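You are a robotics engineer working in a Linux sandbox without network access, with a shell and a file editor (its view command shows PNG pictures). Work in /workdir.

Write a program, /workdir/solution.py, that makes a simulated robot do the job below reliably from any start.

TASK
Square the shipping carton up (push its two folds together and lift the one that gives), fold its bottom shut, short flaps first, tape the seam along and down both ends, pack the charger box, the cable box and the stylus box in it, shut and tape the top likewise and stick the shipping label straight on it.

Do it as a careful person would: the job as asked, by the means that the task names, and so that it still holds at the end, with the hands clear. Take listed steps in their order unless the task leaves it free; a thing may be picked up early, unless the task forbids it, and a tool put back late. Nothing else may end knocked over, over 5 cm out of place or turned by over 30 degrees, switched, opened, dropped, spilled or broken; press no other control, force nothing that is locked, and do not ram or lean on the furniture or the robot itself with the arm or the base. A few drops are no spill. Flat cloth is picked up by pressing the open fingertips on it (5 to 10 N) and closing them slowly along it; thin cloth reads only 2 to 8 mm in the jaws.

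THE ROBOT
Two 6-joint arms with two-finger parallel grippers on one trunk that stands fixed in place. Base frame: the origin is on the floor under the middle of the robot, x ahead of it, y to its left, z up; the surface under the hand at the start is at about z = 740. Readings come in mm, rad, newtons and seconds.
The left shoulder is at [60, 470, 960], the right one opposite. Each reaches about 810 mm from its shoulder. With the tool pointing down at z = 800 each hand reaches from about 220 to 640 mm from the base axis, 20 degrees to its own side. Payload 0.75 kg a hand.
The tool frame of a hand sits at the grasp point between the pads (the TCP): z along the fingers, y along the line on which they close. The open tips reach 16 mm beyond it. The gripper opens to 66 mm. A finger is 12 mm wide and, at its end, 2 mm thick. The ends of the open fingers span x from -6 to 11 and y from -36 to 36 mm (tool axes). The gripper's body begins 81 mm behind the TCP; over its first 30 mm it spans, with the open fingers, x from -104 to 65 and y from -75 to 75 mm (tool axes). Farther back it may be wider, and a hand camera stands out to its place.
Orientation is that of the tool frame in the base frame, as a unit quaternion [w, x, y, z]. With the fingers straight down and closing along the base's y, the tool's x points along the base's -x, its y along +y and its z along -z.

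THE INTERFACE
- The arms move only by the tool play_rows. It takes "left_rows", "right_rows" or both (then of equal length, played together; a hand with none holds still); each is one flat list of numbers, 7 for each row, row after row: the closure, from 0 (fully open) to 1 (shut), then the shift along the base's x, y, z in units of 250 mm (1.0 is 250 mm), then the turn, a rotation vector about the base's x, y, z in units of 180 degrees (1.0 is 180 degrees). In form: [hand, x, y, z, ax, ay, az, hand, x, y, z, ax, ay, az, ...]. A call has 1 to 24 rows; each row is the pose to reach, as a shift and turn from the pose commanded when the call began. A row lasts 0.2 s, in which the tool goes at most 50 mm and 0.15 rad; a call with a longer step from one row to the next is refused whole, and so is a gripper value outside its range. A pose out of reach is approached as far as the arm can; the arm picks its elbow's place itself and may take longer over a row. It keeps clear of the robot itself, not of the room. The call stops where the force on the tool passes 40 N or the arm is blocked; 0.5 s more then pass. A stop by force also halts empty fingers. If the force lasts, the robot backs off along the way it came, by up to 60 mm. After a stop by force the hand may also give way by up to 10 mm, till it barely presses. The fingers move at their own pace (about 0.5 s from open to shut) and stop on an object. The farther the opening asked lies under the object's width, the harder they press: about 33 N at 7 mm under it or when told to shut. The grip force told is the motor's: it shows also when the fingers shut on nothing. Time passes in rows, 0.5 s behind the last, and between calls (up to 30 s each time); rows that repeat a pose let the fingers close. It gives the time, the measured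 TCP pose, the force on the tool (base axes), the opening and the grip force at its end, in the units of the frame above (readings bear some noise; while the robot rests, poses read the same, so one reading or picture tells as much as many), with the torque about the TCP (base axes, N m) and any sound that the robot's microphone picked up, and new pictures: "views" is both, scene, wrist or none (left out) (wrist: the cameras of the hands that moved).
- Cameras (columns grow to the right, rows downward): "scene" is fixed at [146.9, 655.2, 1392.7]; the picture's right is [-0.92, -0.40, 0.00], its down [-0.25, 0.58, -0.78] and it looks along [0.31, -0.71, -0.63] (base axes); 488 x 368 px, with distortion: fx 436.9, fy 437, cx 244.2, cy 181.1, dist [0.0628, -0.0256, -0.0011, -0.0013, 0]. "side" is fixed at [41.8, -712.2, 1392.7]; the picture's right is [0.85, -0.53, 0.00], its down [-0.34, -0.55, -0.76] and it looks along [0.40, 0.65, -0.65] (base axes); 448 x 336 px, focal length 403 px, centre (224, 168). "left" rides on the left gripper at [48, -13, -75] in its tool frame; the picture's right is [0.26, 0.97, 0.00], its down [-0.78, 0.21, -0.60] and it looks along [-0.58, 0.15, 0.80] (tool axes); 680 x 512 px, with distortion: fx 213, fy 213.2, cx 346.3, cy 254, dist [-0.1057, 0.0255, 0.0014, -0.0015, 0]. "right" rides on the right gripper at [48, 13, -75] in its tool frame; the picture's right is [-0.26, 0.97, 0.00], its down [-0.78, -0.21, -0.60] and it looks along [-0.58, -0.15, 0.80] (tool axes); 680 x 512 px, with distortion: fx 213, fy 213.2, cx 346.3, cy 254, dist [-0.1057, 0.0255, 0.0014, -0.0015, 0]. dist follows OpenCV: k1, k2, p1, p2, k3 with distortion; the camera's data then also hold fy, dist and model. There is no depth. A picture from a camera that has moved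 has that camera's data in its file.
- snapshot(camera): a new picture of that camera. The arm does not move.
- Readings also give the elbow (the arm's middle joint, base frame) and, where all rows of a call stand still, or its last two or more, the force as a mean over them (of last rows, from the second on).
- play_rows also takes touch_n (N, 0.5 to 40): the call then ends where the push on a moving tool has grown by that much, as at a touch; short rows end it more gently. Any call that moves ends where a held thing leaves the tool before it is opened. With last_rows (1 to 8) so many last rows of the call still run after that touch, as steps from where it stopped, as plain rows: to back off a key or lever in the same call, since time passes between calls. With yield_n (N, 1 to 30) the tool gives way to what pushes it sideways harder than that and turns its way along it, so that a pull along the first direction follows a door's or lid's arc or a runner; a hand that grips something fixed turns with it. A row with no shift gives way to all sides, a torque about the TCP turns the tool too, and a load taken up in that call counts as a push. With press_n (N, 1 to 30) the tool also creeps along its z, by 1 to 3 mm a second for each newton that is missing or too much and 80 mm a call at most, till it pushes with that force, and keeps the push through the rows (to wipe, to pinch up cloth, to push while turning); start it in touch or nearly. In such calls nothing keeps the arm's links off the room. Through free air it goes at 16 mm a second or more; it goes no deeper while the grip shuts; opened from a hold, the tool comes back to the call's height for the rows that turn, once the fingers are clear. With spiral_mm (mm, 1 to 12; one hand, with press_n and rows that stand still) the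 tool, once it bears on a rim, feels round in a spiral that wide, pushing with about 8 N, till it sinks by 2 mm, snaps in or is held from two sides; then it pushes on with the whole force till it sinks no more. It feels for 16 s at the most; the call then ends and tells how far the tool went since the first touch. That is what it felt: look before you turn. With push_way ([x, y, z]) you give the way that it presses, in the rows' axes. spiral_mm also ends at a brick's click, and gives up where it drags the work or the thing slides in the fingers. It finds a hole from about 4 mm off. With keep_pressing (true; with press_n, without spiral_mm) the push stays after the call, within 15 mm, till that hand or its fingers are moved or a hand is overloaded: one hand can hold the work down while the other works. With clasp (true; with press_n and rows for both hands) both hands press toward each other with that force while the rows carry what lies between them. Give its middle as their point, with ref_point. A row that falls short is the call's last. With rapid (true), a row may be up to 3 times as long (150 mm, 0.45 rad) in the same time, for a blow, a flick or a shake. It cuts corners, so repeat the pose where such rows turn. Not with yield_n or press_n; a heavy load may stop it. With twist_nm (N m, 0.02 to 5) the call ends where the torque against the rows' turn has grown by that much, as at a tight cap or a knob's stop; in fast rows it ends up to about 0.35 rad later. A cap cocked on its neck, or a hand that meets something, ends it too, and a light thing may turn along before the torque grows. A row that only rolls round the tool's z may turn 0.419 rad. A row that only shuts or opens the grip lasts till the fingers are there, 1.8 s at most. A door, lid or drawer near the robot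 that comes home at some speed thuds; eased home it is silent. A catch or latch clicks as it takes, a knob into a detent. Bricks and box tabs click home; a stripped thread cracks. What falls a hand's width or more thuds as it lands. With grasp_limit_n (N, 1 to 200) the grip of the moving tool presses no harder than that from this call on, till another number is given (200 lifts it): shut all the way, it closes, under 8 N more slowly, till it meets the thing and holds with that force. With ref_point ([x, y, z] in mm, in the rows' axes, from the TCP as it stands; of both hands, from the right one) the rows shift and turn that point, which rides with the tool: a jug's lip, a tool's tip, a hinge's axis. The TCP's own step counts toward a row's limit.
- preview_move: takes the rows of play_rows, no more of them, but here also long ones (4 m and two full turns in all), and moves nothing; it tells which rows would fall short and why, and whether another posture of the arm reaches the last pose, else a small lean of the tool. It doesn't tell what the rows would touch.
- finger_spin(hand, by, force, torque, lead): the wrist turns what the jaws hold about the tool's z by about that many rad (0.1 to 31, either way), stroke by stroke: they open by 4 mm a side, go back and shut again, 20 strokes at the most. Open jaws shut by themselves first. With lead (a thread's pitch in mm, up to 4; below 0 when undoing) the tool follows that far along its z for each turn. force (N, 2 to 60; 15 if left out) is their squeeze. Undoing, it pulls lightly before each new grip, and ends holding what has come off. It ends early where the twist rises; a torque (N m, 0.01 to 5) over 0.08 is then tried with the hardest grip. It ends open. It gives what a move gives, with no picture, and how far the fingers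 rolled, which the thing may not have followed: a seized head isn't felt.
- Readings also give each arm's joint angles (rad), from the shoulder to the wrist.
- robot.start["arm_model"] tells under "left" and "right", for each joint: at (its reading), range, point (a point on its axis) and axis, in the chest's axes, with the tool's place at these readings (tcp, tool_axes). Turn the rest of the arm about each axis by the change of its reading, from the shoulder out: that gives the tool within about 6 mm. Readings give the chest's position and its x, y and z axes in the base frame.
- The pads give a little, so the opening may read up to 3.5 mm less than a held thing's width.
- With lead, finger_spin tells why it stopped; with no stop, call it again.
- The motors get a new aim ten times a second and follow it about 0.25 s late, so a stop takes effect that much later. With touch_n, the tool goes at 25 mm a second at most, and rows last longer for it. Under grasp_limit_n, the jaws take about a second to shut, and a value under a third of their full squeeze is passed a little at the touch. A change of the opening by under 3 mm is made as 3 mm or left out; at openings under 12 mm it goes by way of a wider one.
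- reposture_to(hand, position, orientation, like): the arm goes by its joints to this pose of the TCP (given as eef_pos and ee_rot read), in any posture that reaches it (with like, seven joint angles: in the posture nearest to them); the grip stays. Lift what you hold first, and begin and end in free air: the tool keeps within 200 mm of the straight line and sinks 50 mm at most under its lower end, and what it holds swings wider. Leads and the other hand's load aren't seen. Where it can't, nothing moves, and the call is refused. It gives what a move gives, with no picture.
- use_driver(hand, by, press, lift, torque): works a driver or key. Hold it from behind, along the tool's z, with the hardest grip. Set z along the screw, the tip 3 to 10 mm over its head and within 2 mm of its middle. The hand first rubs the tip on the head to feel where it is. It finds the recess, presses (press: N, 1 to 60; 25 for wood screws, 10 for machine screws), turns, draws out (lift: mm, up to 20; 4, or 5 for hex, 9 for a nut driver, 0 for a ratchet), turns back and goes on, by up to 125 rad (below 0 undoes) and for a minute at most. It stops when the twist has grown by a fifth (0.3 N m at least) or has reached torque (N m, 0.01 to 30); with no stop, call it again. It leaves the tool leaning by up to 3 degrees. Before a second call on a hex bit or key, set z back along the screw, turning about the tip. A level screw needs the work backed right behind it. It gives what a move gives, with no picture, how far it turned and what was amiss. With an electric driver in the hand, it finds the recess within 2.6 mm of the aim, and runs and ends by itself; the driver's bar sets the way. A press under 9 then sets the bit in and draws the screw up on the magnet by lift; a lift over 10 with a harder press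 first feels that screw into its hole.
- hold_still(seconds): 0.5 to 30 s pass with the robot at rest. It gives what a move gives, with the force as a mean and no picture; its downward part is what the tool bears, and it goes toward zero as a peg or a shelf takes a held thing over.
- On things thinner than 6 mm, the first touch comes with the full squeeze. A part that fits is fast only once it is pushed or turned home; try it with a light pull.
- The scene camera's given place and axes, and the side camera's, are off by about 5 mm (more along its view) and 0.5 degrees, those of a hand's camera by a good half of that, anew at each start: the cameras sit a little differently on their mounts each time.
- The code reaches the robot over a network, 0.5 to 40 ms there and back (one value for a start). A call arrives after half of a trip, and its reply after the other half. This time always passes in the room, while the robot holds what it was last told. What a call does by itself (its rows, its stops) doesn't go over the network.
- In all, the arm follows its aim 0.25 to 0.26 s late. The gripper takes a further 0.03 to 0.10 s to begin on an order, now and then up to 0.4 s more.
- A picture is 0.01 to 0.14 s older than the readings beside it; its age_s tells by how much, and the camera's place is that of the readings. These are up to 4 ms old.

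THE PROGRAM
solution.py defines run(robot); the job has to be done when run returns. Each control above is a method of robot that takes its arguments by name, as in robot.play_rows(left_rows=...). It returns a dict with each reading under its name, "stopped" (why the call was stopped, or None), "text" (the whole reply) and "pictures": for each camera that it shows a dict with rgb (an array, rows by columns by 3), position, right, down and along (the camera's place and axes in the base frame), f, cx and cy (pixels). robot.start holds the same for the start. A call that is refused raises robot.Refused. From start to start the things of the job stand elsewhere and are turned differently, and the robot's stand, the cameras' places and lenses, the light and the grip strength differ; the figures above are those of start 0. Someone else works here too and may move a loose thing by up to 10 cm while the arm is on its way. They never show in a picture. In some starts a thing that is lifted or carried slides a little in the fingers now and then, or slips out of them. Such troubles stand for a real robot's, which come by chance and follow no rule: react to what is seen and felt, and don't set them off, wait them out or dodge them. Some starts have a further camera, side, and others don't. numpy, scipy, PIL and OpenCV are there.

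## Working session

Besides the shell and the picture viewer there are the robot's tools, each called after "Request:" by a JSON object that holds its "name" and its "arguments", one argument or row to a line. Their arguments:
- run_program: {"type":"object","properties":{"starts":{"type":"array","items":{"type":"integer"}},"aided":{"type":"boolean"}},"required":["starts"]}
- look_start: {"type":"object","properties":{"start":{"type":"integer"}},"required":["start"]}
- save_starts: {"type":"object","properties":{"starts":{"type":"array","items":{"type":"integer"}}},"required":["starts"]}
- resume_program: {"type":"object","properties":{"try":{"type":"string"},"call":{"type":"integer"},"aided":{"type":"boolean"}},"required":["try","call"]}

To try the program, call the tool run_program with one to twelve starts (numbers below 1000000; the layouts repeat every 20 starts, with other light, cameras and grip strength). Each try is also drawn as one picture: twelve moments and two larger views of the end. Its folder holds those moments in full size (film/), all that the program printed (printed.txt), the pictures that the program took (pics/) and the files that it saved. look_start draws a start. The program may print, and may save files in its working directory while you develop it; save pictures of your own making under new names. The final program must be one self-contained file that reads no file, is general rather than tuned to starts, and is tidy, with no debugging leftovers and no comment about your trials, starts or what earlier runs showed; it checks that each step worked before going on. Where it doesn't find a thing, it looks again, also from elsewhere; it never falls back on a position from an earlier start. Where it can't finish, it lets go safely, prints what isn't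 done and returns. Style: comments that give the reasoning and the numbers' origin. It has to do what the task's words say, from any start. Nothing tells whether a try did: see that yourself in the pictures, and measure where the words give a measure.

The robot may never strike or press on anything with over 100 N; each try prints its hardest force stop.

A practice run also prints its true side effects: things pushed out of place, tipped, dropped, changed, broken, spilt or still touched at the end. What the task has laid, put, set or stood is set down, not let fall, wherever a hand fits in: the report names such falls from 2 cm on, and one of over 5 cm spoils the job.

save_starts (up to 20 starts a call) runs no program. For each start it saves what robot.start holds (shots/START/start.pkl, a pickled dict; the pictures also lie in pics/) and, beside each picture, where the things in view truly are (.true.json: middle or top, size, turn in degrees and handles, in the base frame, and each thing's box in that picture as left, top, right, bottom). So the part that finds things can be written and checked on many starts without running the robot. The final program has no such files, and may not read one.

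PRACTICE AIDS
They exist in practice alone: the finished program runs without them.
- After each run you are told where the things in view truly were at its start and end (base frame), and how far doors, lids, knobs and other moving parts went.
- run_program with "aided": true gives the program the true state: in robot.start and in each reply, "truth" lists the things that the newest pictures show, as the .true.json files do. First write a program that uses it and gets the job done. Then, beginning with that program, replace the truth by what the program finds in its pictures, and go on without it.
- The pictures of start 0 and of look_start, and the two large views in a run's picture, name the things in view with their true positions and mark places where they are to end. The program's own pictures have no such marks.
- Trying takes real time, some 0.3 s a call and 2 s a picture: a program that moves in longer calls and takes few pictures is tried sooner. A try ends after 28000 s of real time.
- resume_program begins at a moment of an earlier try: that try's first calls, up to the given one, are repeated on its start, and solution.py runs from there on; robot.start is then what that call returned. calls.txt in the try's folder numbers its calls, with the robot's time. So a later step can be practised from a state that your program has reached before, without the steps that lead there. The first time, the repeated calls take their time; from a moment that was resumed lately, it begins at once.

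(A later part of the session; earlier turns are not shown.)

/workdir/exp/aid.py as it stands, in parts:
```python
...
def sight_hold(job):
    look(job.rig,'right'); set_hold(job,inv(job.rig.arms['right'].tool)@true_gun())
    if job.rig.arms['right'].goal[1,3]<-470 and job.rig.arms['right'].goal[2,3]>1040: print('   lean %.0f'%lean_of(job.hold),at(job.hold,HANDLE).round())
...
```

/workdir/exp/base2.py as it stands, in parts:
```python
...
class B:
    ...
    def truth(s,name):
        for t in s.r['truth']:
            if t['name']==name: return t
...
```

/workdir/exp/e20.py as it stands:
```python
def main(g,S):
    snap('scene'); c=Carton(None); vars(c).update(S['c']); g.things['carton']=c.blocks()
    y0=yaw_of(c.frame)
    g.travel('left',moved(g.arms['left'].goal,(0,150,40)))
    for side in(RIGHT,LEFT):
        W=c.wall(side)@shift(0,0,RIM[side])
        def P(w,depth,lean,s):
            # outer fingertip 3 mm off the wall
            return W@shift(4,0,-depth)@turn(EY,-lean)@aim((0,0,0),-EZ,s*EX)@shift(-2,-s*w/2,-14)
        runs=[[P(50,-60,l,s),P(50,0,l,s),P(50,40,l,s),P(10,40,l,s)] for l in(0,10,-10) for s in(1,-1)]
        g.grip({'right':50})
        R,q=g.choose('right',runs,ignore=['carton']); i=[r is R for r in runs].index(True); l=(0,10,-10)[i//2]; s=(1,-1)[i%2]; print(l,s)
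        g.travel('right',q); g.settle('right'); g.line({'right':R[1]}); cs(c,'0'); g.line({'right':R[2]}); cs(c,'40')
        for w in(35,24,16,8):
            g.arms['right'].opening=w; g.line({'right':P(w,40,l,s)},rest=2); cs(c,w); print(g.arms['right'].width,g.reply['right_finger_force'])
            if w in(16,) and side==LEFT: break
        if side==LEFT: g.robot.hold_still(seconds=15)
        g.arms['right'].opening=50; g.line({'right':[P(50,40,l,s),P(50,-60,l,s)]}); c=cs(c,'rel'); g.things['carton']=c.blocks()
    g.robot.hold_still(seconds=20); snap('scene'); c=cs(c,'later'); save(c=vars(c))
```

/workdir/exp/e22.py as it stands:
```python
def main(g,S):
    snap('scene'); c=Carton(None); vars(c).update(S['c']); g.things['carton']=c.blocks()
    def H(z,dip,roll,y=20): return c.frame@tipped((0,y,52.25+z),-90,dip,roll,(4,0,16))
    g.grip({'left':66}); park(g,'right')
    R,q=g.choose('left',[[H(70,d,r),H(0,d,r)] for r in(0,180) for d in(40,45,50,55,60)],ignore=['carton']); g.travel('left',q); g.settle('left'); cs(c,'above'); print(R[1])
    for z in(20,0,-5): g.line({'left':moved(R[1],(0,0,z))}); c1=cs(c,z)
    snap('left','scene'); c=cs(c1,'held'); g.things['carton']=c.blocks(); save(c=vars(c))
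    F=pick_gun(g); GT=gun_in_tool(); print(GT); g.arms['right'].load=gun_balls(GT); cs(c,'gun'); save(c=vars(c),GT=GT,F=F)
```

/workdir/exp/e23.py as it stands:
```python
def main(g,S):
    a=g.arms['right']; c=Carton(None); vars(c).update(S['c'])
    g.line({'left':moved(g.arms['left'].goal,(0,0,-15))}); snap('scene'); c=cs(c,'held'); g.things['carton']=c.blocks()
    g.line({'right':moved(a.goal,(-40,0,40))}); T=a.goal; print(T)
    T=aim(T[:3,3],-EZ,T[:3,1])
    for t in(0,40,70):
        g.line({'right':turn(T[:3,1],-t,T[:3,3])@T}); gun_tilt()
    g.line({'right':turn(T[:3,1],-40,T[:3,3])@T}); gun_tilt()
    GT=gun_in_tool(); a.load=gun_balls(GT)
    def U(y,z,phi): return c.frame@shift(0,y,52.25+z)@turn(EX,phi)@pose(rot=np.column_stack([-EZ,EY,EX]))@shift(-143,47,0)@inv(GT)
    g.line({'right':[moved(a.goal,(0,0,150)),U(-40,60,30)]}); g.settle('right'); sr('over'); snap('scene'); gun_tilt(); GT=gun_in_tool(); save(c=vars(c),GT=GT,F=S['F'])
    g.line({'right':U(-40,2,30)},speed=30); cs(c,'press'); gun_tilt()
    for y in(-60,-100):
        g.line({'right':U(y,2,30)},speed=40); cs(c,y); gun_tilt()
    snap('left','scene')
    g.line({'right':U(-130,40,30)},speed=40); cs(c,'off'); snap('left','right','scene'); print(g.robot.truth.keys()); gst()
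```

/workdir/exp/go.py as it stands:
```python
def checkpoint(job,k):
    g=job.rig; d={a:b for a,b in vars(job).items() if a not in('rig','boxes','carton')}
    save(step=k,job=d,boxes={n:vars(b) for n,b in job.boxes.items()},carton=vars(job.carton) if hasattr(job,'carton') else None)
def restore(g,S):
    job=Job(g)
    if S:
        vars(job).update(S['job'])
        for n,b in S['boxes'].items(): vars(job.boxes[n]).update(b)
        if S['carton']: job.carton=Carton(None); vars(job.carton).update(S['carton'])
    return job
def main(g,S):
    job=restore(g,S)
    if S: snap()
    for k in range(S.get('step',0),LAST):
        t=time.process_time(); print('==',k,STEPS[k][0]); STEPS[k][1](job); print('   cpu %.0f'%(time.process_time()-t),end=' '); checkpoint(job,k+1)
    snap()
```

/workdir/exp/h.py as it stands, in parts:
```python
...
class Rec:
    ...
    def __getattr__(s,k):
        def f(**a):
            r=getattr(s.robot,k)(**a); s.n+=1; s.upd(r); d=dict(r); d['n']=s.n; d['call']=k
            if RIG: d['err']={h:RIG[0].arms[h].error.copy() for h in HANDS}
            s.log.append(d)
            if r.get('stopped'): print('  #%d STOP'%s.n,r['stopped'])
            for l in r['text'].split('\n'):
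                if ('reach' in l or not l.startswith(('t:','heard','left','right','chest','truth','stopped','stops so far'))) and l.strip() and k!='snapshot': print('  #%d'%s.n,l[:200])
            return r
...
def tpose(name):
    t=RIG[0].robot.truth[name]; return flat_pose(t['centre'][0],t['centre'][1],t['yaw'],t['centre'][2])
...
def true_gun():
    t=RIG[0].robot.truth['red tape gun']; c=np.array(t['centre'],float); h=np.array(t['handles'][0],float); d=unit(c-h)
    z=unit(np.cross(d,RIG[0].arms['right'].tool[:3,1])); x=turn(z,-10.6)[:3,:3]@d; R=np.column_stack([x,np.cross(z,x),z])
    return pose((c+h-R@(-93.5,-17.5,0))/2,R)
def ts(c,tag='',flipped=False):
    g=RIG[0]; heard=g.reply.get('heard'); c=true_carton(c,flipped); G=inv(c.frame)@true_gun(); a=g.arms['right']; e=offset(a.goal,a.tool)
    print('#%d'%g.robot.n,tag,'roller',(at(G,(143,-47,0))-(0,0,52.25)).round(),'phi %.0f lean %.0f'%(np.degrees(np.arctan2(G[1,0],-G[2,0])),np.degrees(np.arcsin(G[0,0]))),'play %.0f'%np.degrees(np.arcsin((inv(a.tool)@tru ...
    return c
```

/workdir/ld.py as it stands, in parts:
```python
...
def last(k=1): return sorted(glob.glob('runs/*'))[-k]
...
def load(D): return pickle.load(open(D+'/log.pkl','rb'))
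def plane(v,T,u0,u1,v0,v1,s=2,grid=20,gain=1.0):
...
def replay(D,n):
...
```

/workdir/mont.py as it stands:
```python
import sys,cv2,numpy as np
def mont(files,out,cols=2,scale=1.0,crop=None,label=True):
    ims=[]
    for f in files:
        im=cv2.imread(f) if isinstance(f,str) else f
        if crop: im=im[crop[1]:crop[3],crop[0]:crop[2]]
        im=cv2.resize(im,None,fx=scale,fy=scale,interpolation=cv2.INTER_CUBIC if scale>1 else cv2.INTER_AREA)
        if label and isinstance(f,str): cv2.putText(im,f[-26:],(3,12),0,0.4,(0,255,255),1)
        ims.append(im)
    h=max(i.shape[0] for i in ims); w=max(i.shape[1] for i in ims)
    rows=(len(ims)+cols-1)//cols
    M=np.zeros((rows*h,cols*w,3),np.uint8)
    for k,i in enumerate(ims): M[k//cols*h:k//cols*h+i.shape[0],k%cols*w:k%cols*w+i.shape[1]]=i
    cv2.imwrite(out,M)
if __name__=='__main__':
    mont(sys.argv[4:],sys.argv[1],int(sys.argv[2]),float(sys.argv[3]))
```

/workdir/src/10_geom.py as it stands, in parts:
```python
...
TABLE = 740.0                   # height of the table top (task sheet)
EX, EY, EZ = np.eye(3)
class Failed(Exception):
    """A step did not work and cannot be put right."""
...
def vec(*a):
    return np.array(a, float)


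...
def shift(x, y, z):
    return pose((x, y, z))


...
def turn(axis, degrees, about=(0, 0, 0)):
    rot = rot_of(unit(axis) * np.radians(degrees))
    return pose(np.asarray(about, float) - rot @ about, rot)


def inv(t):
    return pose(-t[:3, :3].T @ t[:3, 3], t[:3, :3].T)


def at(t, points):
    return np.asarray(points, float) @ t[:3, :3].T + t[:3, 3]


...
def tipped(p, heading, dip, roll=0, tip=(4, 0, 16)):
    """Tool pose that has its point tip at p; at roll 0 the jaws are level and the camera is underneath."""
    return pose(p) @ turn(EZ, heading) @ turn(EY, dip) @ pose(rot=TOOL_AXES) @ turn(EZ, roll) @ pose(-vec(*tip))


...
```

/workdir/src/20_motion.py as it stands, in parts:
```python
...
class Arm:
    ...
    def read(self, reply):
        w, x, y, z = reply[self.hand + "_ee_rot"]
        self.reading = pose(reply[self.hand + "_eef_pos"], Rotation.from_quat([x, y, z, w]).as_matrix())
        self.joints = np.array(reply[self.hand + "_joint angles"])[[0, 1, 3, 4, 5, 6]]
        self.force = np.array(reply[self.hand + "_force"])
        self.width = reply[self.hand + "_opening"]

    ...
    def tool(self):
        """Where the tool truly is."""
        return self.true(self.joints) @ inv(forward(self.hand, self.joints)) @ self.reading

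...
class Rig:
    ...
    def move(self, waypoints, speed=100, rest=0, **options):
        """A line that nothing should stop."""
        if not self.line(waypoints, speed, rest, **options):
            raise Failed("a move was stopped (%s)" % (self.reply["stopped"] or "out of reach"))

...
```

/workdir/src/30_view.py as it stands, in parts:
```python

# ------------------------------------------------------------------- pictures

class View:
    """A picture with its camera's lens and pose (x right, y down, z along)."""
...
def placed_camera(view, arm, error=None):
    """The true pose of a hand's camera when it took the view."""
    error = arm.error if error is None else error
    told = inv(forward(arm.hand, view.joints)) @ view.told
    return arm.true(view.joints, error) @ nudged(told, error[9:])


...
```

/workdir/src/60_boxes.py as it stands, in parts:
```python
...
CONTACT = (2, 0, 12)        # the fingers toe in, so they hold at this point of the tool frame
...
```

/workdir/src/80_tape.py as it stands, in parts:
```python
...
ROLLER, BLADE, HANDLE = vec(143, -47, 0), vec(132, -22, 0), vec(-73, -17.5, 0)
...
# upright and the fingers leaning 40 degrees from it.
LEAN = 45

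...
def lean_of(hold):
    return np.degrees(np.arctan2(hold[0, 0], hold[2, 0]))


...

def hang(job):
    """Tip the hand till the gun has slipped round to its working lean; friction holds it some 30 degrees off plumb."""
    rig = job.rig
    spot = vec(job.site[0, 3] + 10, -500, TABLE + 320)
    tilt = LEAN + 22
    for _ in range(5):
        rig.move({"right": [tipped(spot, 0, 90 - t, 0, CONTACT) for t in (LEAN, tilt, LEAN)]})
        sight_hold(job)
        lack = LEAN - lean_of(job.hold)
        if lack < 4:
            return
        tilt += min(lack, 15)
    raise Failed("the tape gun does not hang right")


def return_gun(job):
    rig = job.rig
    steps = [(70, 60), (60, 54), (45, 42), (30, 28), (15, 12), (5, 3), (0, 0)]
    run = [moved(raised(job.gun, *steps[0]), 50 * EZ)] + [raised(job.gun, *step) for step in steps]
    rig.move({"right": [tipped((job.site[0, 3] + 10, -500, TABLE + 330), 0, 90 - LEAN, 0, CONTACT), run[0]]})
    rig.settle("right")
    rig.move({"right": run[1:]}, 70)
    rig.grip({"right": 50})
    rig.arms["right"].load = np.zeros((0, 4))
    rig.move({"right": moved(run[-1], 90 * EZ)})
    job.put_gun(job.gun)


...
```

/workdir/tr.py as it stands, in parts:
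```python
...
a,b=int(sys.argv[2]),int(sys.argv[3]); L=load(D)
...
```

View /workdir/runs/059_start13/film.png

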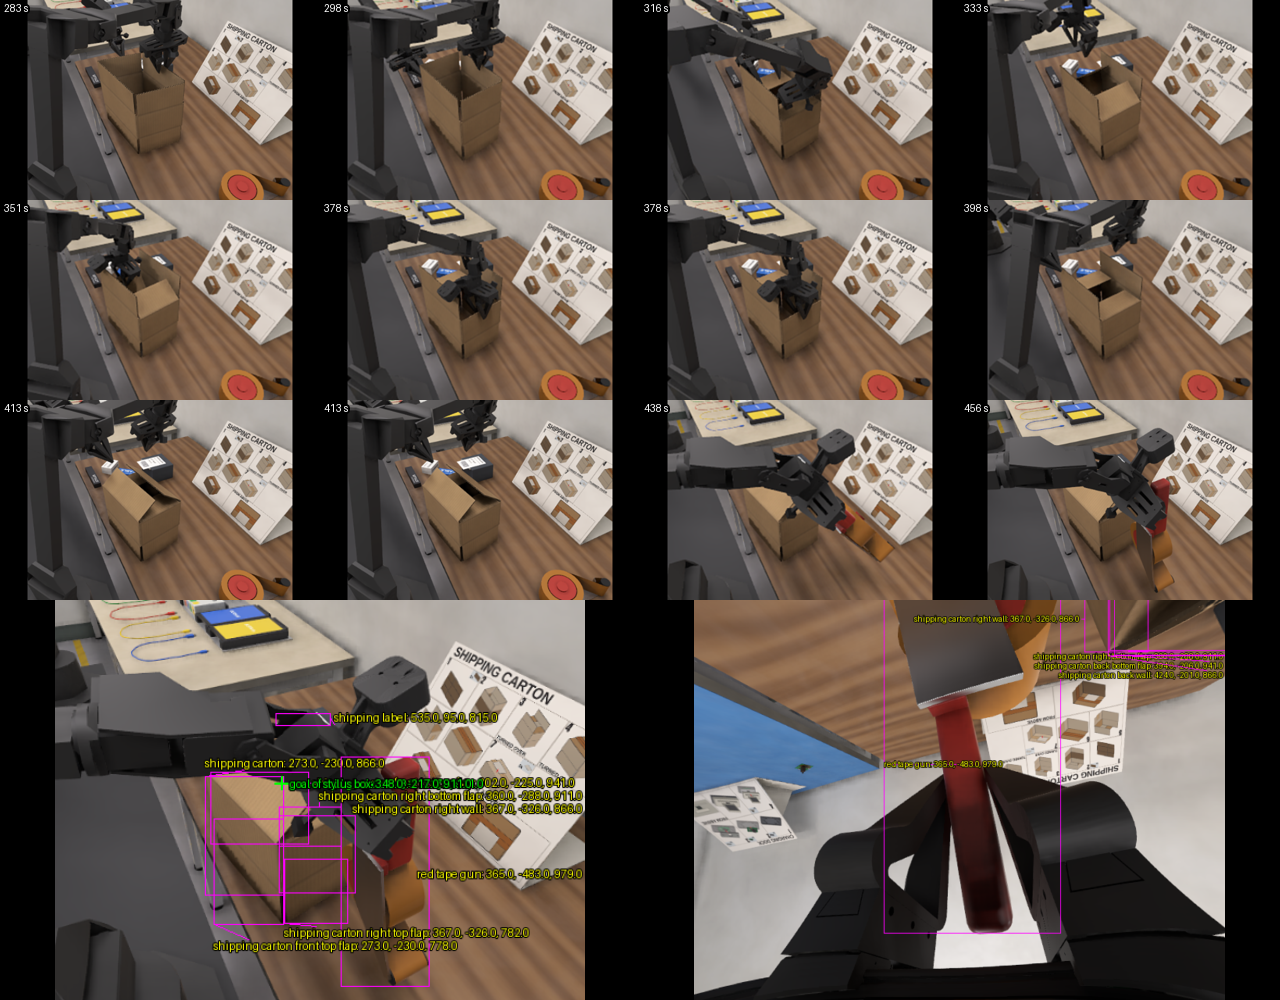

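```bash
cd /workdir && cat tr.py; cat > /tmp/a.py <<'E'
import sys; sys.path.insert(0,'/workdir')
from ld import *
D='runs/059_start13'; L=load(D)
for n in range(2,len(L)+1):
    d=L[n-1]
    if 'right_eef_pos' not in d: continue
    g=replay(D,n); a=g.arms['right']; t=g.robot.truth['red tape gun']
    H=inv(a.tool)@true_gun()
    print(n,a.tool[:3,3].round(),'z',a.tool[:3,2].round(2),'gun',t['centre'],t['tilt'],t['n'],'lean %.0f'%lean_of(H),at(H,HANDLE).round(),'w',a.width,a.force.round())
E
python3 /tmp/a.py
```

```text
import sys
from ld import *
# tr.py RUN a b : per-call trace
D=sys.argv[1] if not sys.argv[1].isdigit() else glob.glob('runs/%03d_*'%int(sys.argv[1]))[0]
a,b=int(sys.argv[2]),int(sys.argv[3]); L=load(D)
for n in range(a,min(b,len(L))+1):
    g=replay(D,n) if n==a else g
    d=L[n-1]
    for t in d.get('truth') or []: g.robot.truth[t['name']]=dict(t,n=n)
    g.robot.n=n
    if 'left_eef_pos' in d: g.take(d)
    T=g.robot.truth; o='#%d %s'%(n,d['call'][:4])
    for h in HANDS:
        A=g.arms[h]; o+=' %s%s F%s w%.0f'%(h[0],at(A.tool,(2,0,14)).round().astype(int),A.force.round().astype(int),A.width)
    c=T.get('shipping carton'); P='shipping carton '
    w=lambda n_: '%d'%T[P+n_]['now']+('' if T[P+n_]['n']==n else '?') if P+n_ in T else '-'
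    if c: o+=f" C{np.array(c['centre']).astype(int)} y{c['yaw']:.0f} t{c['tilt']}{'' if c['n']==n else '?'} W{w('left wall')}"+''.join(' '+e[0]+':'+','.join(w(s+' '+e+' flap') for s in('left','right','front','back')) for e in('bottom','top'))
    print(o,d.get('heard') or '',(d.get('stopped') or '')[:40])Traceback (most recent call last):
  File "/tmp/a.py", line 7, in <module>
    g=replay(D,n); a=g.arms['right']; t=g.robot.truth['red tape gun']
                                        ~~~~~~~~~~~~~^^^^^^^^^^^^^^^^
KeyError: 'red tape gun'
```

```bash
cd /workdir && cat > /tmp/a.py <<'E'
import sys; sys.path.insert(0,'/workdir')
from ld import *
D=last(); L=load(D)
for n in range(2,len(L)+1):
    d=L[n-1]
    if 'right_eef_pos' not in d: continue
    g=replay(D,n); a=g.arms['right']; t=g.robot.truth.get('red tape gun')
    if not t: continue
    H=inv(a.tool)@true_gun()
    print(n,a.tool[:3,3].round(),'z',a.tool[:3,2].round(2),'gun',t['centre'],t['tilt'],t['n'],'lean %.0f'%lean_of(H),at(H,HANDLE).round(),'w',a.width,a.force.round(),d['right_finger_force'])
E
python3 /tmp/a.py; ls runs/059_start13/film; grep -n "gun" exp/e22.py exp/e23.py exp/e27.py | head -40
```

```text
4 [ 383. -616.  873.] z [-0. -0. -1.] gun [449.0, -586.0, 769.0] 0 4 lean -90 [  3.   1. 104.] w 50.4 [12. -5. -2.] 0.1
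5 [ 381. -615.  871.] z [ 0. -0. -1.] gun [449.0, -586.0, 769.0] 0 5 lean -90 [  1.   0. 102.] w 50.4 [12. -5. -2.] 0.1
7 [ 379. -614.  816.] z [-0. -0. -1.] gun [449.0, -586.0, 769.0] 0 7 lean -90 [-0. -2. 47.] w 50.4 [ 2. -3.  5.] 0.0
8 [ 383. -613.  815.] z [ 0.  0. -1.] gun [449.0, -586.0, 769.0] 0 8 lean -90 [ 3. -2. 46.] w 50.4 [ 2. -0.  4.] 0.0
9 [ 383. -614.  781.] z [-0.  0. -1.] gun [449.0, -586.0, 769.0] 0 9 lean -90 [ 3. -1. 12.] w 50.4 [ 3. -0.  5.] 0.0
10 [ 383. -613.  780.] z [-0.  0. -1.] gun [449.0, -585.0, 769.0] 0 10 lean -90 [ 3.  0. 11.] w 21.6 [ 5. -3.  7.] 32.6
11 [ 382. -613. 1054.] z [ 0.2  0.1 -1. ] gun [442.0, -584.0, 1008.0] 29 11 lean -47 [ 2. -1. 11.] w 21.6 [ -0.   0. -12.] 32.0
12 [ 354. -499. 1062.] z [ 0.7  0.  -0.7] gun [407.0, -482.0, 996.0] 50 12 lean 4 [ 3. -1. 12.] w 21.6 [ -8.   0. -12.] 31.7
14 [ 354. -499. 1063.] z [ 0.7  0.  -0.7] gun [365.0, -483.0, 979.0] 86 14 lean 40 [ 4. -1. 13.] w 21.6 [ -6.  -0. -11.] 31.9
16 [ 354. -499. 1064.] z [ 0.7  0.  -0.7] gun [365.0, -483.0, 979.0] 86 16 lean 41 [ 4. -1. 13.] w 21.6 [ -8.   1. -11.] 31.9
18 [ 354. -500. 1063.] z [ 0.7  0.  -0.7] gun [365.0, -483.0, 978.0] 86 18 lean 41 [ 4. -1. 13.] w 21.6 [ -7.   1. -11.] 32.1
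20 [ 354. -499. 1064.] z [ 0.7  0.  -0.7] gun [365.0, -483.0, 979.0] 86 20 lean 41 [ 4. -1. 13.] w 21.6 [ -7.   0. -11.] 32.2
00_283s.png
01_298s.png
02_316s.png
03_333s.png
04_351s.png
05_378s.png
06_378s.png
07_398s.png
08_413s.png
09_413s.png
10_438s.png
11_456s.png
exp/e22.py:8:    F=pick_gun(g); GT=gun_in_tool(); print(GT); g.arms['right'].load=gun_balls(GT); cs(c,'gun'); save(c=vars(c),GT=GT,F=F)
exp/e23.py:7:        g.line({'right':turn(T[:3,1],-t,T[:3,3])@T}); gun_tilt()
exp/e23.py:8:    g.line({'right':turn(T[:3,1],-40,T[:3,3])@T}); gun_tilt()
exp/e23.py:9:    GT=gun_in_tool(); a.load=gun_balls(GT)
exp/e23.py:11:    g.line({'right':[moved(a.goal,(0,0,150)),U(-40,60,30)]}); g.settle('right'); sr('over'); snap('scene'); gun_tilt(); GT=gun_in_tool(); save(c=vars(c),GT=GT,F=S['F'])
exp/e23.py:12:    g.line({'right':U(-40,2,30)},speed=30); cs(c,'press'); gun_tilt()
exp/e23.py:14:        g.line({'right':U(y,2,30)},speed=40); cs(c,y); gun_tilt()
exp/e27.py:2:    a=g.arms['right']; c=Carton(None); vars(c).update(S['c']); snap('scene'); GT=inv(a.tool)@true_gun()
exp/e27.py:6:    T=a.goal; g.line({'right':[turn(T[:3,1],-t,T[:3,3])@T for t in(42,12)]}); GT=inv(a.tool)@true_gun(); gun_tilt(); a.load=gun_balls(GT)
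exp/e27.py:8:    go(0,40,0,100); go(160,30,0,100); GT=inv(a.tool)@true_gun(); go(160,-55,0,100)
```

```bash
cd /workdir && python3 - <<'E'
import re
s=open('src/80_tape.py').read()
a=s.index('def hang(job):'); b=s.index('def return_gun(job):')
s=s[:a]+'''def hang(job):
    """Tip the hand till the gun has slipped round to its working lean; friction holds it 30 to 60 degrees off plumb."""
    spot = vec(job.site[0, 3] + 10, -500, TABLE + 320)
    beyond, way = {1: 22, -1: 22}, 1
    for _ in range(9):
        job.rig.move({"right": [tipped(spot, 0, 90 - t, 0, CONTACT) for t in (LEAN, LEAN + way * beyond[way], LEAN)]})
        beyond[way] = min(beyond[way] + 11, 66)
        sight_hold(job)
        lack = LEAN - lean_of(job.hold)
        if abs(lack) < 8:
            return
        way = np.sign(lack)
    raise Failed("the tape gun does not hang right")


'''+s[b:]
s=s.replace('LEAN = 45','LEAN = 43')
open('src/80_tape.py','w').write(s)
E
./go 6 runs/058_start13/state_221.pkl
```

```text
(no output)
```

Request:
{"name": "resume_program", "arguments": {
  "try": "058_start13",
  "call": 221,
  "aided": true
}}

```text
start 13: the program ran to its end; ended at 617 s after 115 calls; force stops 0; side effects: none; picture: runs/060_start13/film.png
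truly, at the start (base frame, mm): shipping carton middle [425.0, -175.0, 742.0], turned -90.0 degrees; charger box middle [427.0, 10.0, 758.0], turned 13.0 degrees; shipping carton inside top [380.0, -175.0, 818.0], turned -90.0 degrees; cable box middle [434.0, 150.0, 752.0], turned 140.0 degrees; stylus box middle [329.0, 128.0, 751.0], turned 106.0 degrees; shipping label middle [535.0, 95.0, 815.0], turned -90.0 degrees; shipping carton left bottom flap middle [340.0, -140.0, 748.0], turned to 0.0 degrees (shut 90.0, open 0.0); shipping carton front bottom flap middle [336.0, -175.0, 742.0], turned to 0.0 degrees (shut 90.0, open 0.0); shipping carton left wall middle [425.0, -140.0, 748.0], turned to 2.0 degrees (shut 90.0, open 0.0); shipping carton back bottom flap middle [336.0, -325.0, 751.0], turned to 0.0 degrees (shut 90.0, open 0.0); shipping carton back wall middle [425.0, -325.0, 751.0], turned to 178.0 degrees (shut 90.0, open 0.0); shipping carton right bottom flap middle [340.0, -360.0, 744.0], turned to -0.0 degrees (shut 90.0, open 0.0); shipping carton left top flap middle [510.0, -140.0, 748.0], turned to 0.0 degrees (shut 90.0, open 0.0); shipping carton front top flap middle [514.0, -175.0, 742.0], turned to 0.0 degrees (shut 90.0, open 0.0); shipping carton right wall middle [425.0, -360.0, 744.0], turned to 2.0 degrees (shut 90.0, open 0.0); shipping carton back top flap middle [514.0, -325.0, 751.0], turned to 0.0 degrees (shut 90.0, open 0.0)
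truly, at the end (base frame, mm): shipping carton middle [276.0, -222.0, 866.0], turned -78.0 degrees; charger box middle [378.0, 238.0, 758.0], turned 44.0 degrees; cable box middle [434.0, 150.0, 752.0], turned 140.0 degrees; stylus box middle [280.0, 201.0, 751.0], turned 90.0 degrees; shipping label middle [535.0, 95.0, 815.0], turned -90.0 degrees; red tape gun middle [455.0, -586.0, 769.0], turned 10.0 degrees; shipping carton right wall middle [375.0, -313.0, 866.0], turned to 91.0 degrees (shut 90.0, open 0.0); shipping carton right top flap middle [375.0, -313.0, 782.0], turned to -0.0 degrees (shut 90.0, open 0.0); shipping carton right bottom flap middle [366.0, -276.0, 911.0], turned to 92.7 degrees (shut 90.0, open 0.0); shipping carton front bottom flap middle [313.0, -214.0, 917.0], turned to 90.4 degrees (shut 90.0, open 0.0); shipping carton front top flap middle [277.0, -222.0, 778.0], turned to 0.8 degrees (shut 90.0, open 0.0); shipping carton back bottom flap middle [388.0, -194.0, 917.0], turned to 90.3 degrees (shut 90.0, open 0.0); shipping carton back wall middle [426.0, -186.0, 866.0], turned to 89.0 degrees (shut 90.0, open 0.0); shipping carton back top flap middle [425.0, -186.0, 778.0], turned to 0.6 degrees (shut 90.0, open 0.0)
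truly, parts that move: shipping carton left bottom flap turns from 90 (shut) to 0 (open) degrees: 0 at the start, 0 to 91.6 on the way, 91.4 at the end; shipping carton front bottom flap turns from 90 (shut) to 0 (open) degrees: 0 at the start, 0 to 90.5 on the way, 90.4 at the end; shipping carton left wall turns from 90 (shut) to 0 (open) degrees: 2 at the start, 2 to 91 on the way, 91 at the end; shipping carton back bottom flap turns from 90 (shut) to 0 (open) degrees: 0 at the start, 0 to 90.4 on the way, 90.3 at the end; shipping carton back wall turns from 90 (shut) to 0 (open) degrees: 178 at the start, 89 to 178 on the way, 89 at the end; shipping carton right bottom flap turns from 90 (shut) to 0 (open) degrees: -0 at the start, -0 to 92.8 on the way, 92.7 at the end; shipping carton left top flap turns from 90 (shut) to 0 (open) degrees: 0 at the start, 0 to 0 on the way, 0 at the end; shipping carton front top flap turns from 90 (shut) to 0 (open) degrees: 0 at the start, -0.7 to 0.8 on the way, 0.8 at the end
```

```bash
cd /workdir && ./o
```

```text
runs/060_start13
== 5 taping the bottom
   approach right 0 of 1 gap 131 [-0.4  0.2  2.  -0.   1.  -0.6]
   lean 3 [ 3. -0. 13.]
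   lean 27 [ 4. -0. 14.]
   lean 28 [ 4. -0. 13.]
   lean 56 [ 5. -1. 13.]
   lean 55 [ 5. -0. 13.]
   lean 56 [ 6. -0. 13.]
   lean 55 [ 5. -1. 13.]
   lean 36 [ 5. -1. 13.]
#30 sight l e[-2  2  4] F[2 0 1] r e[ 2  1 -4] F[9 0 2] C [ 348 -216  866] [ 0  0 10] skew 1 [[52, 88, 52, 93], [1, 0, 0, 0]] mf1
   approach left 2 of 4 gap 144 [ 1.1  0.7  0.9  0.3  0.8 -0.5]
#35 (0, 45, 25) roller [-1. -2. 39.] phi 24 lean -1 play -0 e [ 3. -0. -5.] C [ 348. -216.] 
#37 ('steer', 0, 30, 25) roller [-1. -0. 24.] phi 24 lean -1 play -0 e [ 3.  2. -5.] C [ 348. -216.] 
#39 ('steer', 0, 30, 25) roller [-4. -6. 28.] phi 24 lean -1 play -1 e [ 3.  0. -7.] C [ 348. -216.] 
#41 ('steer', 0, 30, 25) roller [-1. -2. 31.] phi 24 lean -0 play -1 e [ 3.  1. -5.] C [ 348. -216.] 
#42 (0, -4, 25) roller [ 7.  9. 12.] phi 27 lean 2 play -0 e [ 0.  0. 13.] C [ 348. -216.] rip
#43 (-109, -4, 25) roller [  7. -78.  12.] phi 32 lean 1 play 3 e [2. 6. 6.] C [ 348. -216.] rip, rip
#44 (-149, -10, 78) roller [   1. -149.  -14.] phi 78 lean -0 play -1 e [ 0.  2. -3.] C [ 348. -216.] rip
#46 ('steer', -134, -8, 78) roller [   2. -133.  -12.] phi 78 lean 0 play -0 e [ 1.  1. -4.] C [ 348. -216.] 
#48 ('steer', -134, -8, 78) roller [  -2. -134.   -8.] phi 78 lean -1 play -0 e [ 0.  3. -4.] C [ 348. -216.] 
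#49 (-112, -3, 78) roller [   5. -123.  -20.] phi 76 lean 1 play -2 e [ 2. -4. -2.] C [ 347. -214.] rip
#50 (-112, -55, 78) roller [   5. -124.  -71.] phi 74 lean 1 play -3 e [ 1. -2. -1.] C [ 347. -212.] rip
#51 ('cut', 60) roller [   5. -123.  -90.] phi 55 lean 1 play -3 e [ 1. -2. -3.] C [ 347. -212.] 
#52 ('cut', 45) roller [   1. -131.  -84.] phi 41 lean -0 play -3 e [ 1. -2. -4.] C [ 347. -212.] 
#53 ('cut', 30) roller [   4. -151.  -75.] phi 24 lean 0 play -3 e [ 3. -8. -1.] C [ 347. -211.] 
#54 ('cut', 15) roller [   6. -166.  -60.] phi 9 lean 1 play -3 e [ 4. -9.  4.] C [ 345. -205.] 
#55 (-223, -40, 30) roller [  -4. -246.  -51.] phi 27 lean -2 play -3 e [ 0.  0. -6.] C [ 345. -205.] snap
#56 (-223, 60, 20) roller [  -1. -248.   52.] phi 17 lean -1 play -3 e [ 2. -1. -6.] C [ 345. -205.] 
#58 sight l e[ 0 -1  0] F[ 0  2 -7] r e[ 2 -1 -4] F[  1  -2 -11] C [ 345 -205  866] [ 0  0 10] skew 1 [[90, 92, 90, 93], [1, 0, 0, 0]] mf1
#60 (158, 35, 0) roller [ -4. 146.  29.] phi -4 lean -1 play -3 e [ 1.  2. -7.] C [ 345. -205.] 
#62 ('steer', 153, -55, 0) roller [ -1. 139. -64.] phi -4 lean -1 play -3 e [ 3.  1. -9.] C [ 345. -205.] 
#64 ('steer', 153, -55, 0) roller [ -4. 151. -54.] phi -1 lean -1 play -3 e [ 2.  1. -9.] C [ 345. -205.] 
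   approach left 1 of 16 gap 23 [ 1.5  0.7  1.1 -1.   0.9 -0.2]
#72 (108, -55, 0) roller [ -5. 129. -63.] phi 3 lean -1 play -0 e [-1.  5. -6.] C [ 348. -208.] 
#73 (94, -55, 0) roller [ -7. 129. -64.] phi 6 lean -1 play 2 e [-2.  7. -6.] C [ 348. -208.] 
#74 (80, -55, 0) roller [ -7. 126. -64.] phi 9 lean -1 play 4 e [-4.  8. -6.] C [ 348. -208.] 
#75 (66, -55, 0) roller [ -9. 128. -63.] phi 11 lean -1 play 5 e [-6. 12. -5.] C [ 347. -210.] 
#76 (58, -55, 0) roller [-10. 130. -62.] phi 12 lean -2 play 5 e [-5. 11. -4.] C [ 337. -220.] 
#77 (58, -8, 0) roller [ -9. 129. -16.] phi 12 lean -2 play 5 e [-4. 11. -5.] C [ 337. -220.] rip
#78 (105, 22, 10) roller [ -2. 134.  13.] phi 13 lean -1 play 1 e [ 2.  3. -7.] C [ 337. -220.] 
#80 ('steer', 107, 20, 15) roller [ -1. 133.  12.] phi 17 lean -2 play 0 e [ 2.  3. -7.] C [ 337. -220.] 
#82 ('steer', 107, 20, 15) roller [ -5. 116.  20.] phi 14 lean -2 play 0 e [ 1.  1. -6.] C [ 337. -220.] 
#84 ('steer', 107, 20, 15) roller [ -9. 118.  19.] phi 14 lean -3 play 0 e [ 1.  1. -7.] C [ 337. -220.] 
#86 ('steer', 107, 20, 15) roller [ -3. 118.  20.] phi 14 lean -2 play 0 e [ 2.  2. -7.] C [ 337. -220.] 
#87 (101, -4, 20) roller [ -9. 128.  -2.] phi 22 lean -3 play 1 e [-2.  6.  0.] C [ 337. -220.] rip
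#89 (-109, -4, 25) roller [ 31. -57.  13.] phi 34 lean -1 play 6 e [1. 6. 6.] C [ 337. -220.] 
#90 (-149, -10, 78) roller [  33. -134.  -21.] phi 76 lean -5 play -1 e [ 0.  1. -3.] C [ 337. -220.] 
#92 ('steer', -134, -8, 78) roller [  30. -124.  -20.] phi 76 lean -4 play -1 e [ 1. -2. -3.] C [ 338. -219.] 
#94 ('steer', -134, -8, 78) roller [  23. -124.  -15.] phi 76 lean -5 play -2 e [ 1. -2. -3.] C [ 340. -218.] 
#96 ('steer', -134, -8, 78) roller [  20. -124.  -15.] phi 76 lean -5 play -2 e [ 1. -3. -3.] C [ 340. -218.] 
#98 ('steer', -134, -8, 78) roller [  21. -124.  -15.] phi 76 lean -4 play -2 e [ 1. -3. -4.] C [ 341. -218.] 
#99 (-108, -4, 78) roller [   8. -125.  -27.] phi 72 lean 5 play -6 e [ 3. -8. -1.] C [ 351. -207.] rip
#100 (-108, -56, 78) roller [   6. -124.  -77.] phi 73 lean 6 play -6 e [ 3. -8. -1.] C [ 352. -205.] rip
#101 ('cut', 60) roller [   2. -124.  -91.] phi 54 lean 5 play -6 e [ 2. -5. -3.] C [ 352. -205.] 
#102 ('cut', 45) roller [  -2. -136.  -86.] phi 39 lean 5 play -6 e [ 2. -7. -4.] C [ 352. -205.] 
#103 ('cut', 30) roller [   1. -156.  -74.] phi 23 lean 4 play -6 e [  4. -12.   2.] C [ 352. -204.] 
#104 ('cut', 15) roller [   5. -166.  -54.] phi 7 lean 4 play -6 e [  6. -13.  10.] C [ 352. -204.] 
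#105 (-223, -40, 30) roller [ -16. -236.  -52.] phi 26 lean 2 play -6 e [ 0. -0. -7.] C [ 352. -205.] snap
#106 (-223, 60, 20) roller [ -13. -226.   51.] phi 19 lean 2 play -3 e [ 3. -1. -8.] C [ 352. -205.] 
   cpu 4 saved at 335
```

View /workdir/runs/060_start13/film.png

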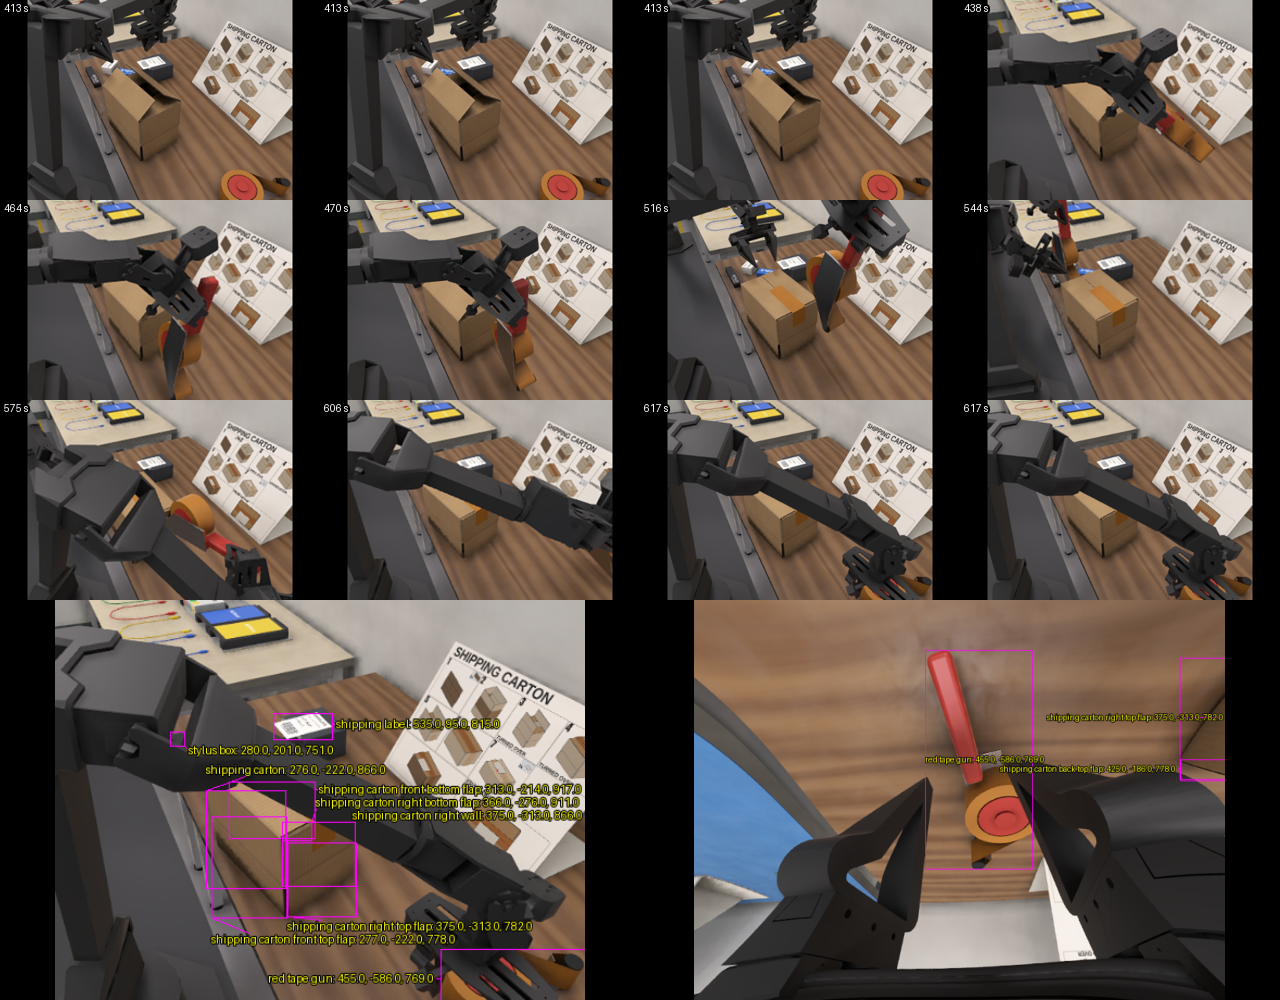

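```bash
cd /workdir && ls runs/060_start13/pics/*.png | tr '\n' ' ' | sed 's#runs/060_start13/pics/##g'; ls runs/060_start13/film
```

```text
267_scene.png 268_scene.png 273_right.png 281_right.png 283_right.png 285_right.png 288_right.png 290_right.png 292_right.png 295_right.png 298_right.png 299_scene.png 306_right.png 308_right.png 310_right.png 316_right.png 318_right.png 328_scene.png 332_right.png 334_right.png 351_right.png 353_right.png 355_right.png 357_right.png 364_right.png 366_right.png 368_right.png 370_right.png 388_scene.png 00_413s.png
01_413s.png
02_413s.png
03_438s.png
04_464s.png
05_470s.png
06_516s.png
07_544s.png
08_575s.png
09_606s.png
10_617s.png
11_617s.png
```

```bash
cd /workdir && python3 - <<'E'
import cv2,numpy as np
D='runs/060_start13/'
ims=[]
for f in ['film/06_516s.png','film/07_544s.png','film/09_606s.png','pics/328_scene.png','pics/388_scene.png']:
    im=cv2.imread(D+f); print(im.shape); h,w=im.shape[:2]
    ims.append(cv2.resize(im[int(h*.2):int(h*.85),int(w*.2):int(w*.7)],(500,490),interpolation=cv2.INTER_CUBIC))
ims.append(0*ims[0])
cv2.imwrite('v/a.png',np.vstack([np.hstack(ims[:3]),np.hstack(ims[3:])]))
E
python3 mont.py v/b.png 3 0.7 runs/060_start13/pics/{310,318,334,351,357,364}_right.png
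```

```text
(400, 640, 3)
(400, 640, 3)
(400, 640, 3)
(368, 488, 3)
(368, 488, 3)
```

View /workdir/v/a.png

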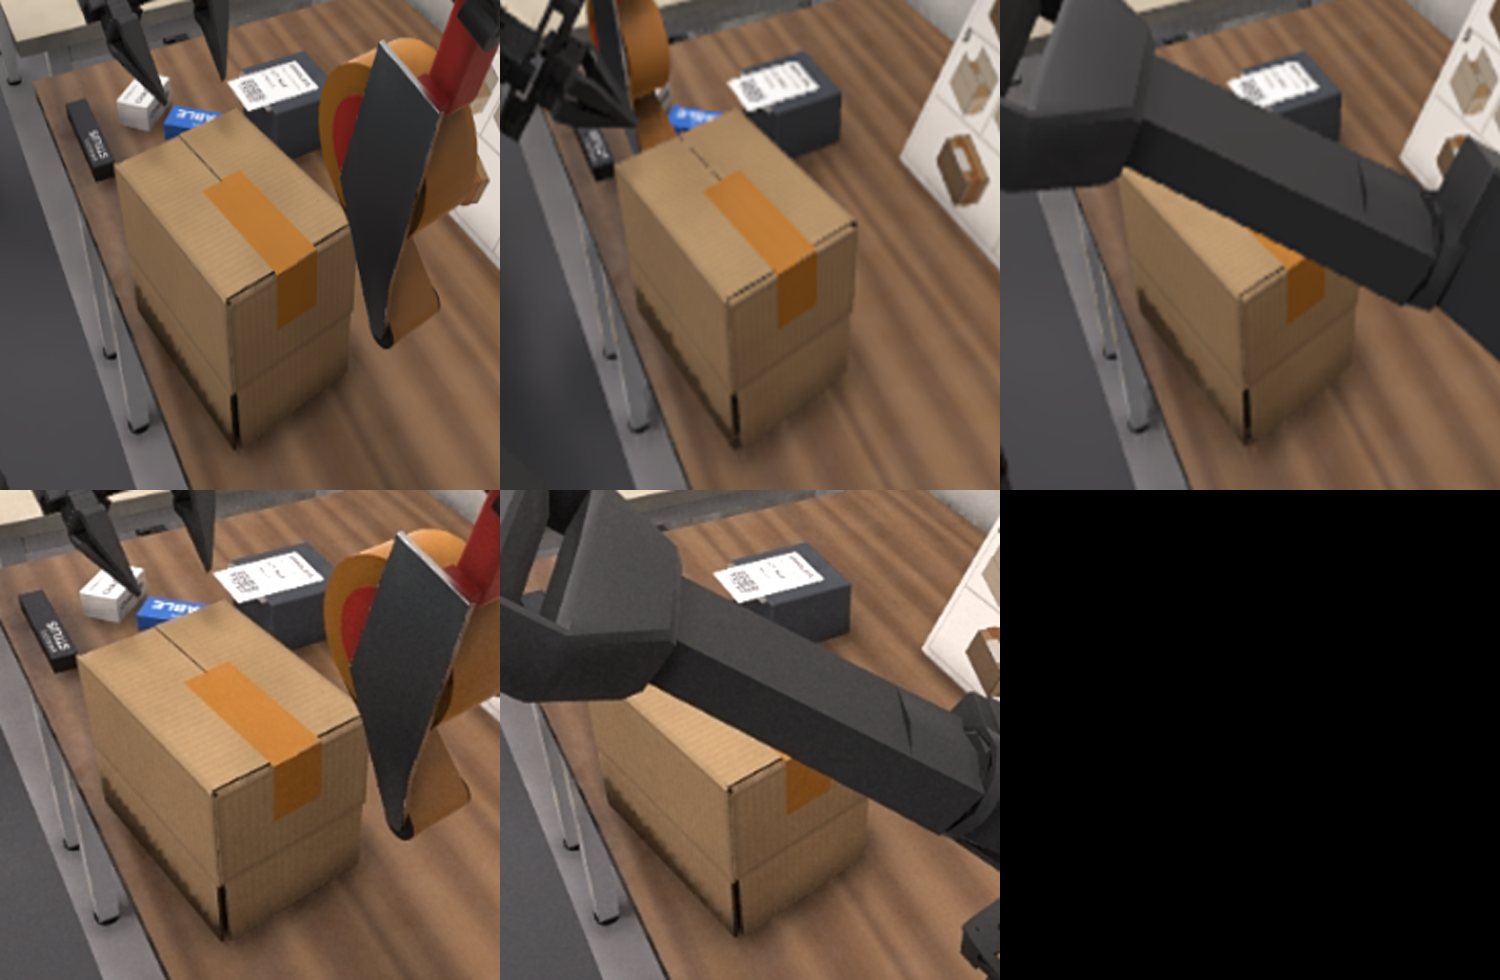

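View /workdir/v/b.png

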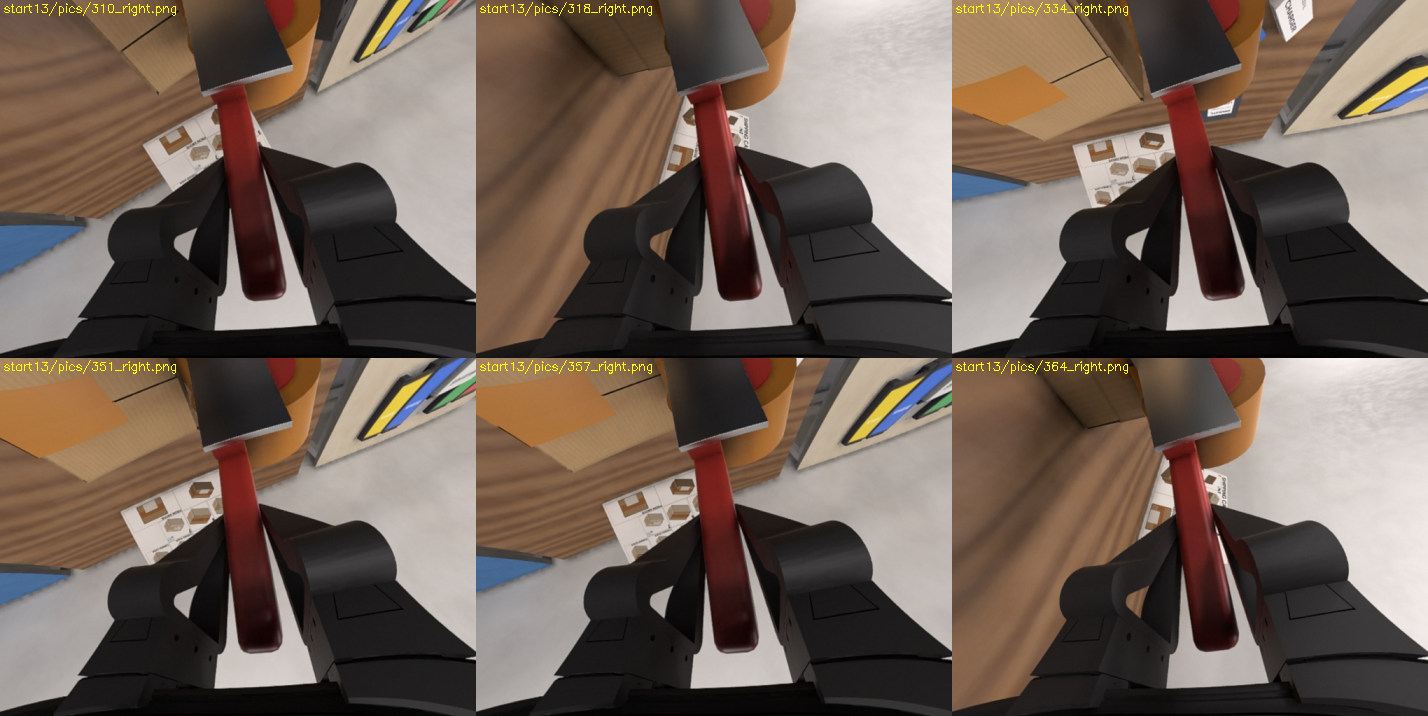

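```bash
cd /workdir
cat > /tmp/a.py <<'E'
import sys; sys.path.insert(0,'/workdir')
from ld import *
D='runs/060_start13'; L=load(D)
ims=[]
for n,d in enumerate(L,1):
    if d['call']=='snapshot' and 'right' in d['pictures']:
        g=replay(D,n); a=g.arms['right']; v=View(d['pictures']['right']); v.hand='right'; v.told=v.camera; v.joints=a.joints; v.camera=placed_camera(v,a)
        G=tpose('red tape gun')@shift(0,2,0)
        ims=[plane(v,G@shift(0,0,z)@turn(EX,180),-170,170,-90,90,3,20,1.6) for z in(-27,25)]
        break
cv2.imwrite('v/a.png',np.vstack(ims))
E
python3 /tmp/a.py && ls runs/060_start13/film
```

```text
00_413s.png
01_413s.png
02_413s.png
03_438s.png
04_464s.png
05_470s.png
06_516s.png
07_544s.png
08_575s.png
09_606s.png
10_617s.png
11_617s.png
```

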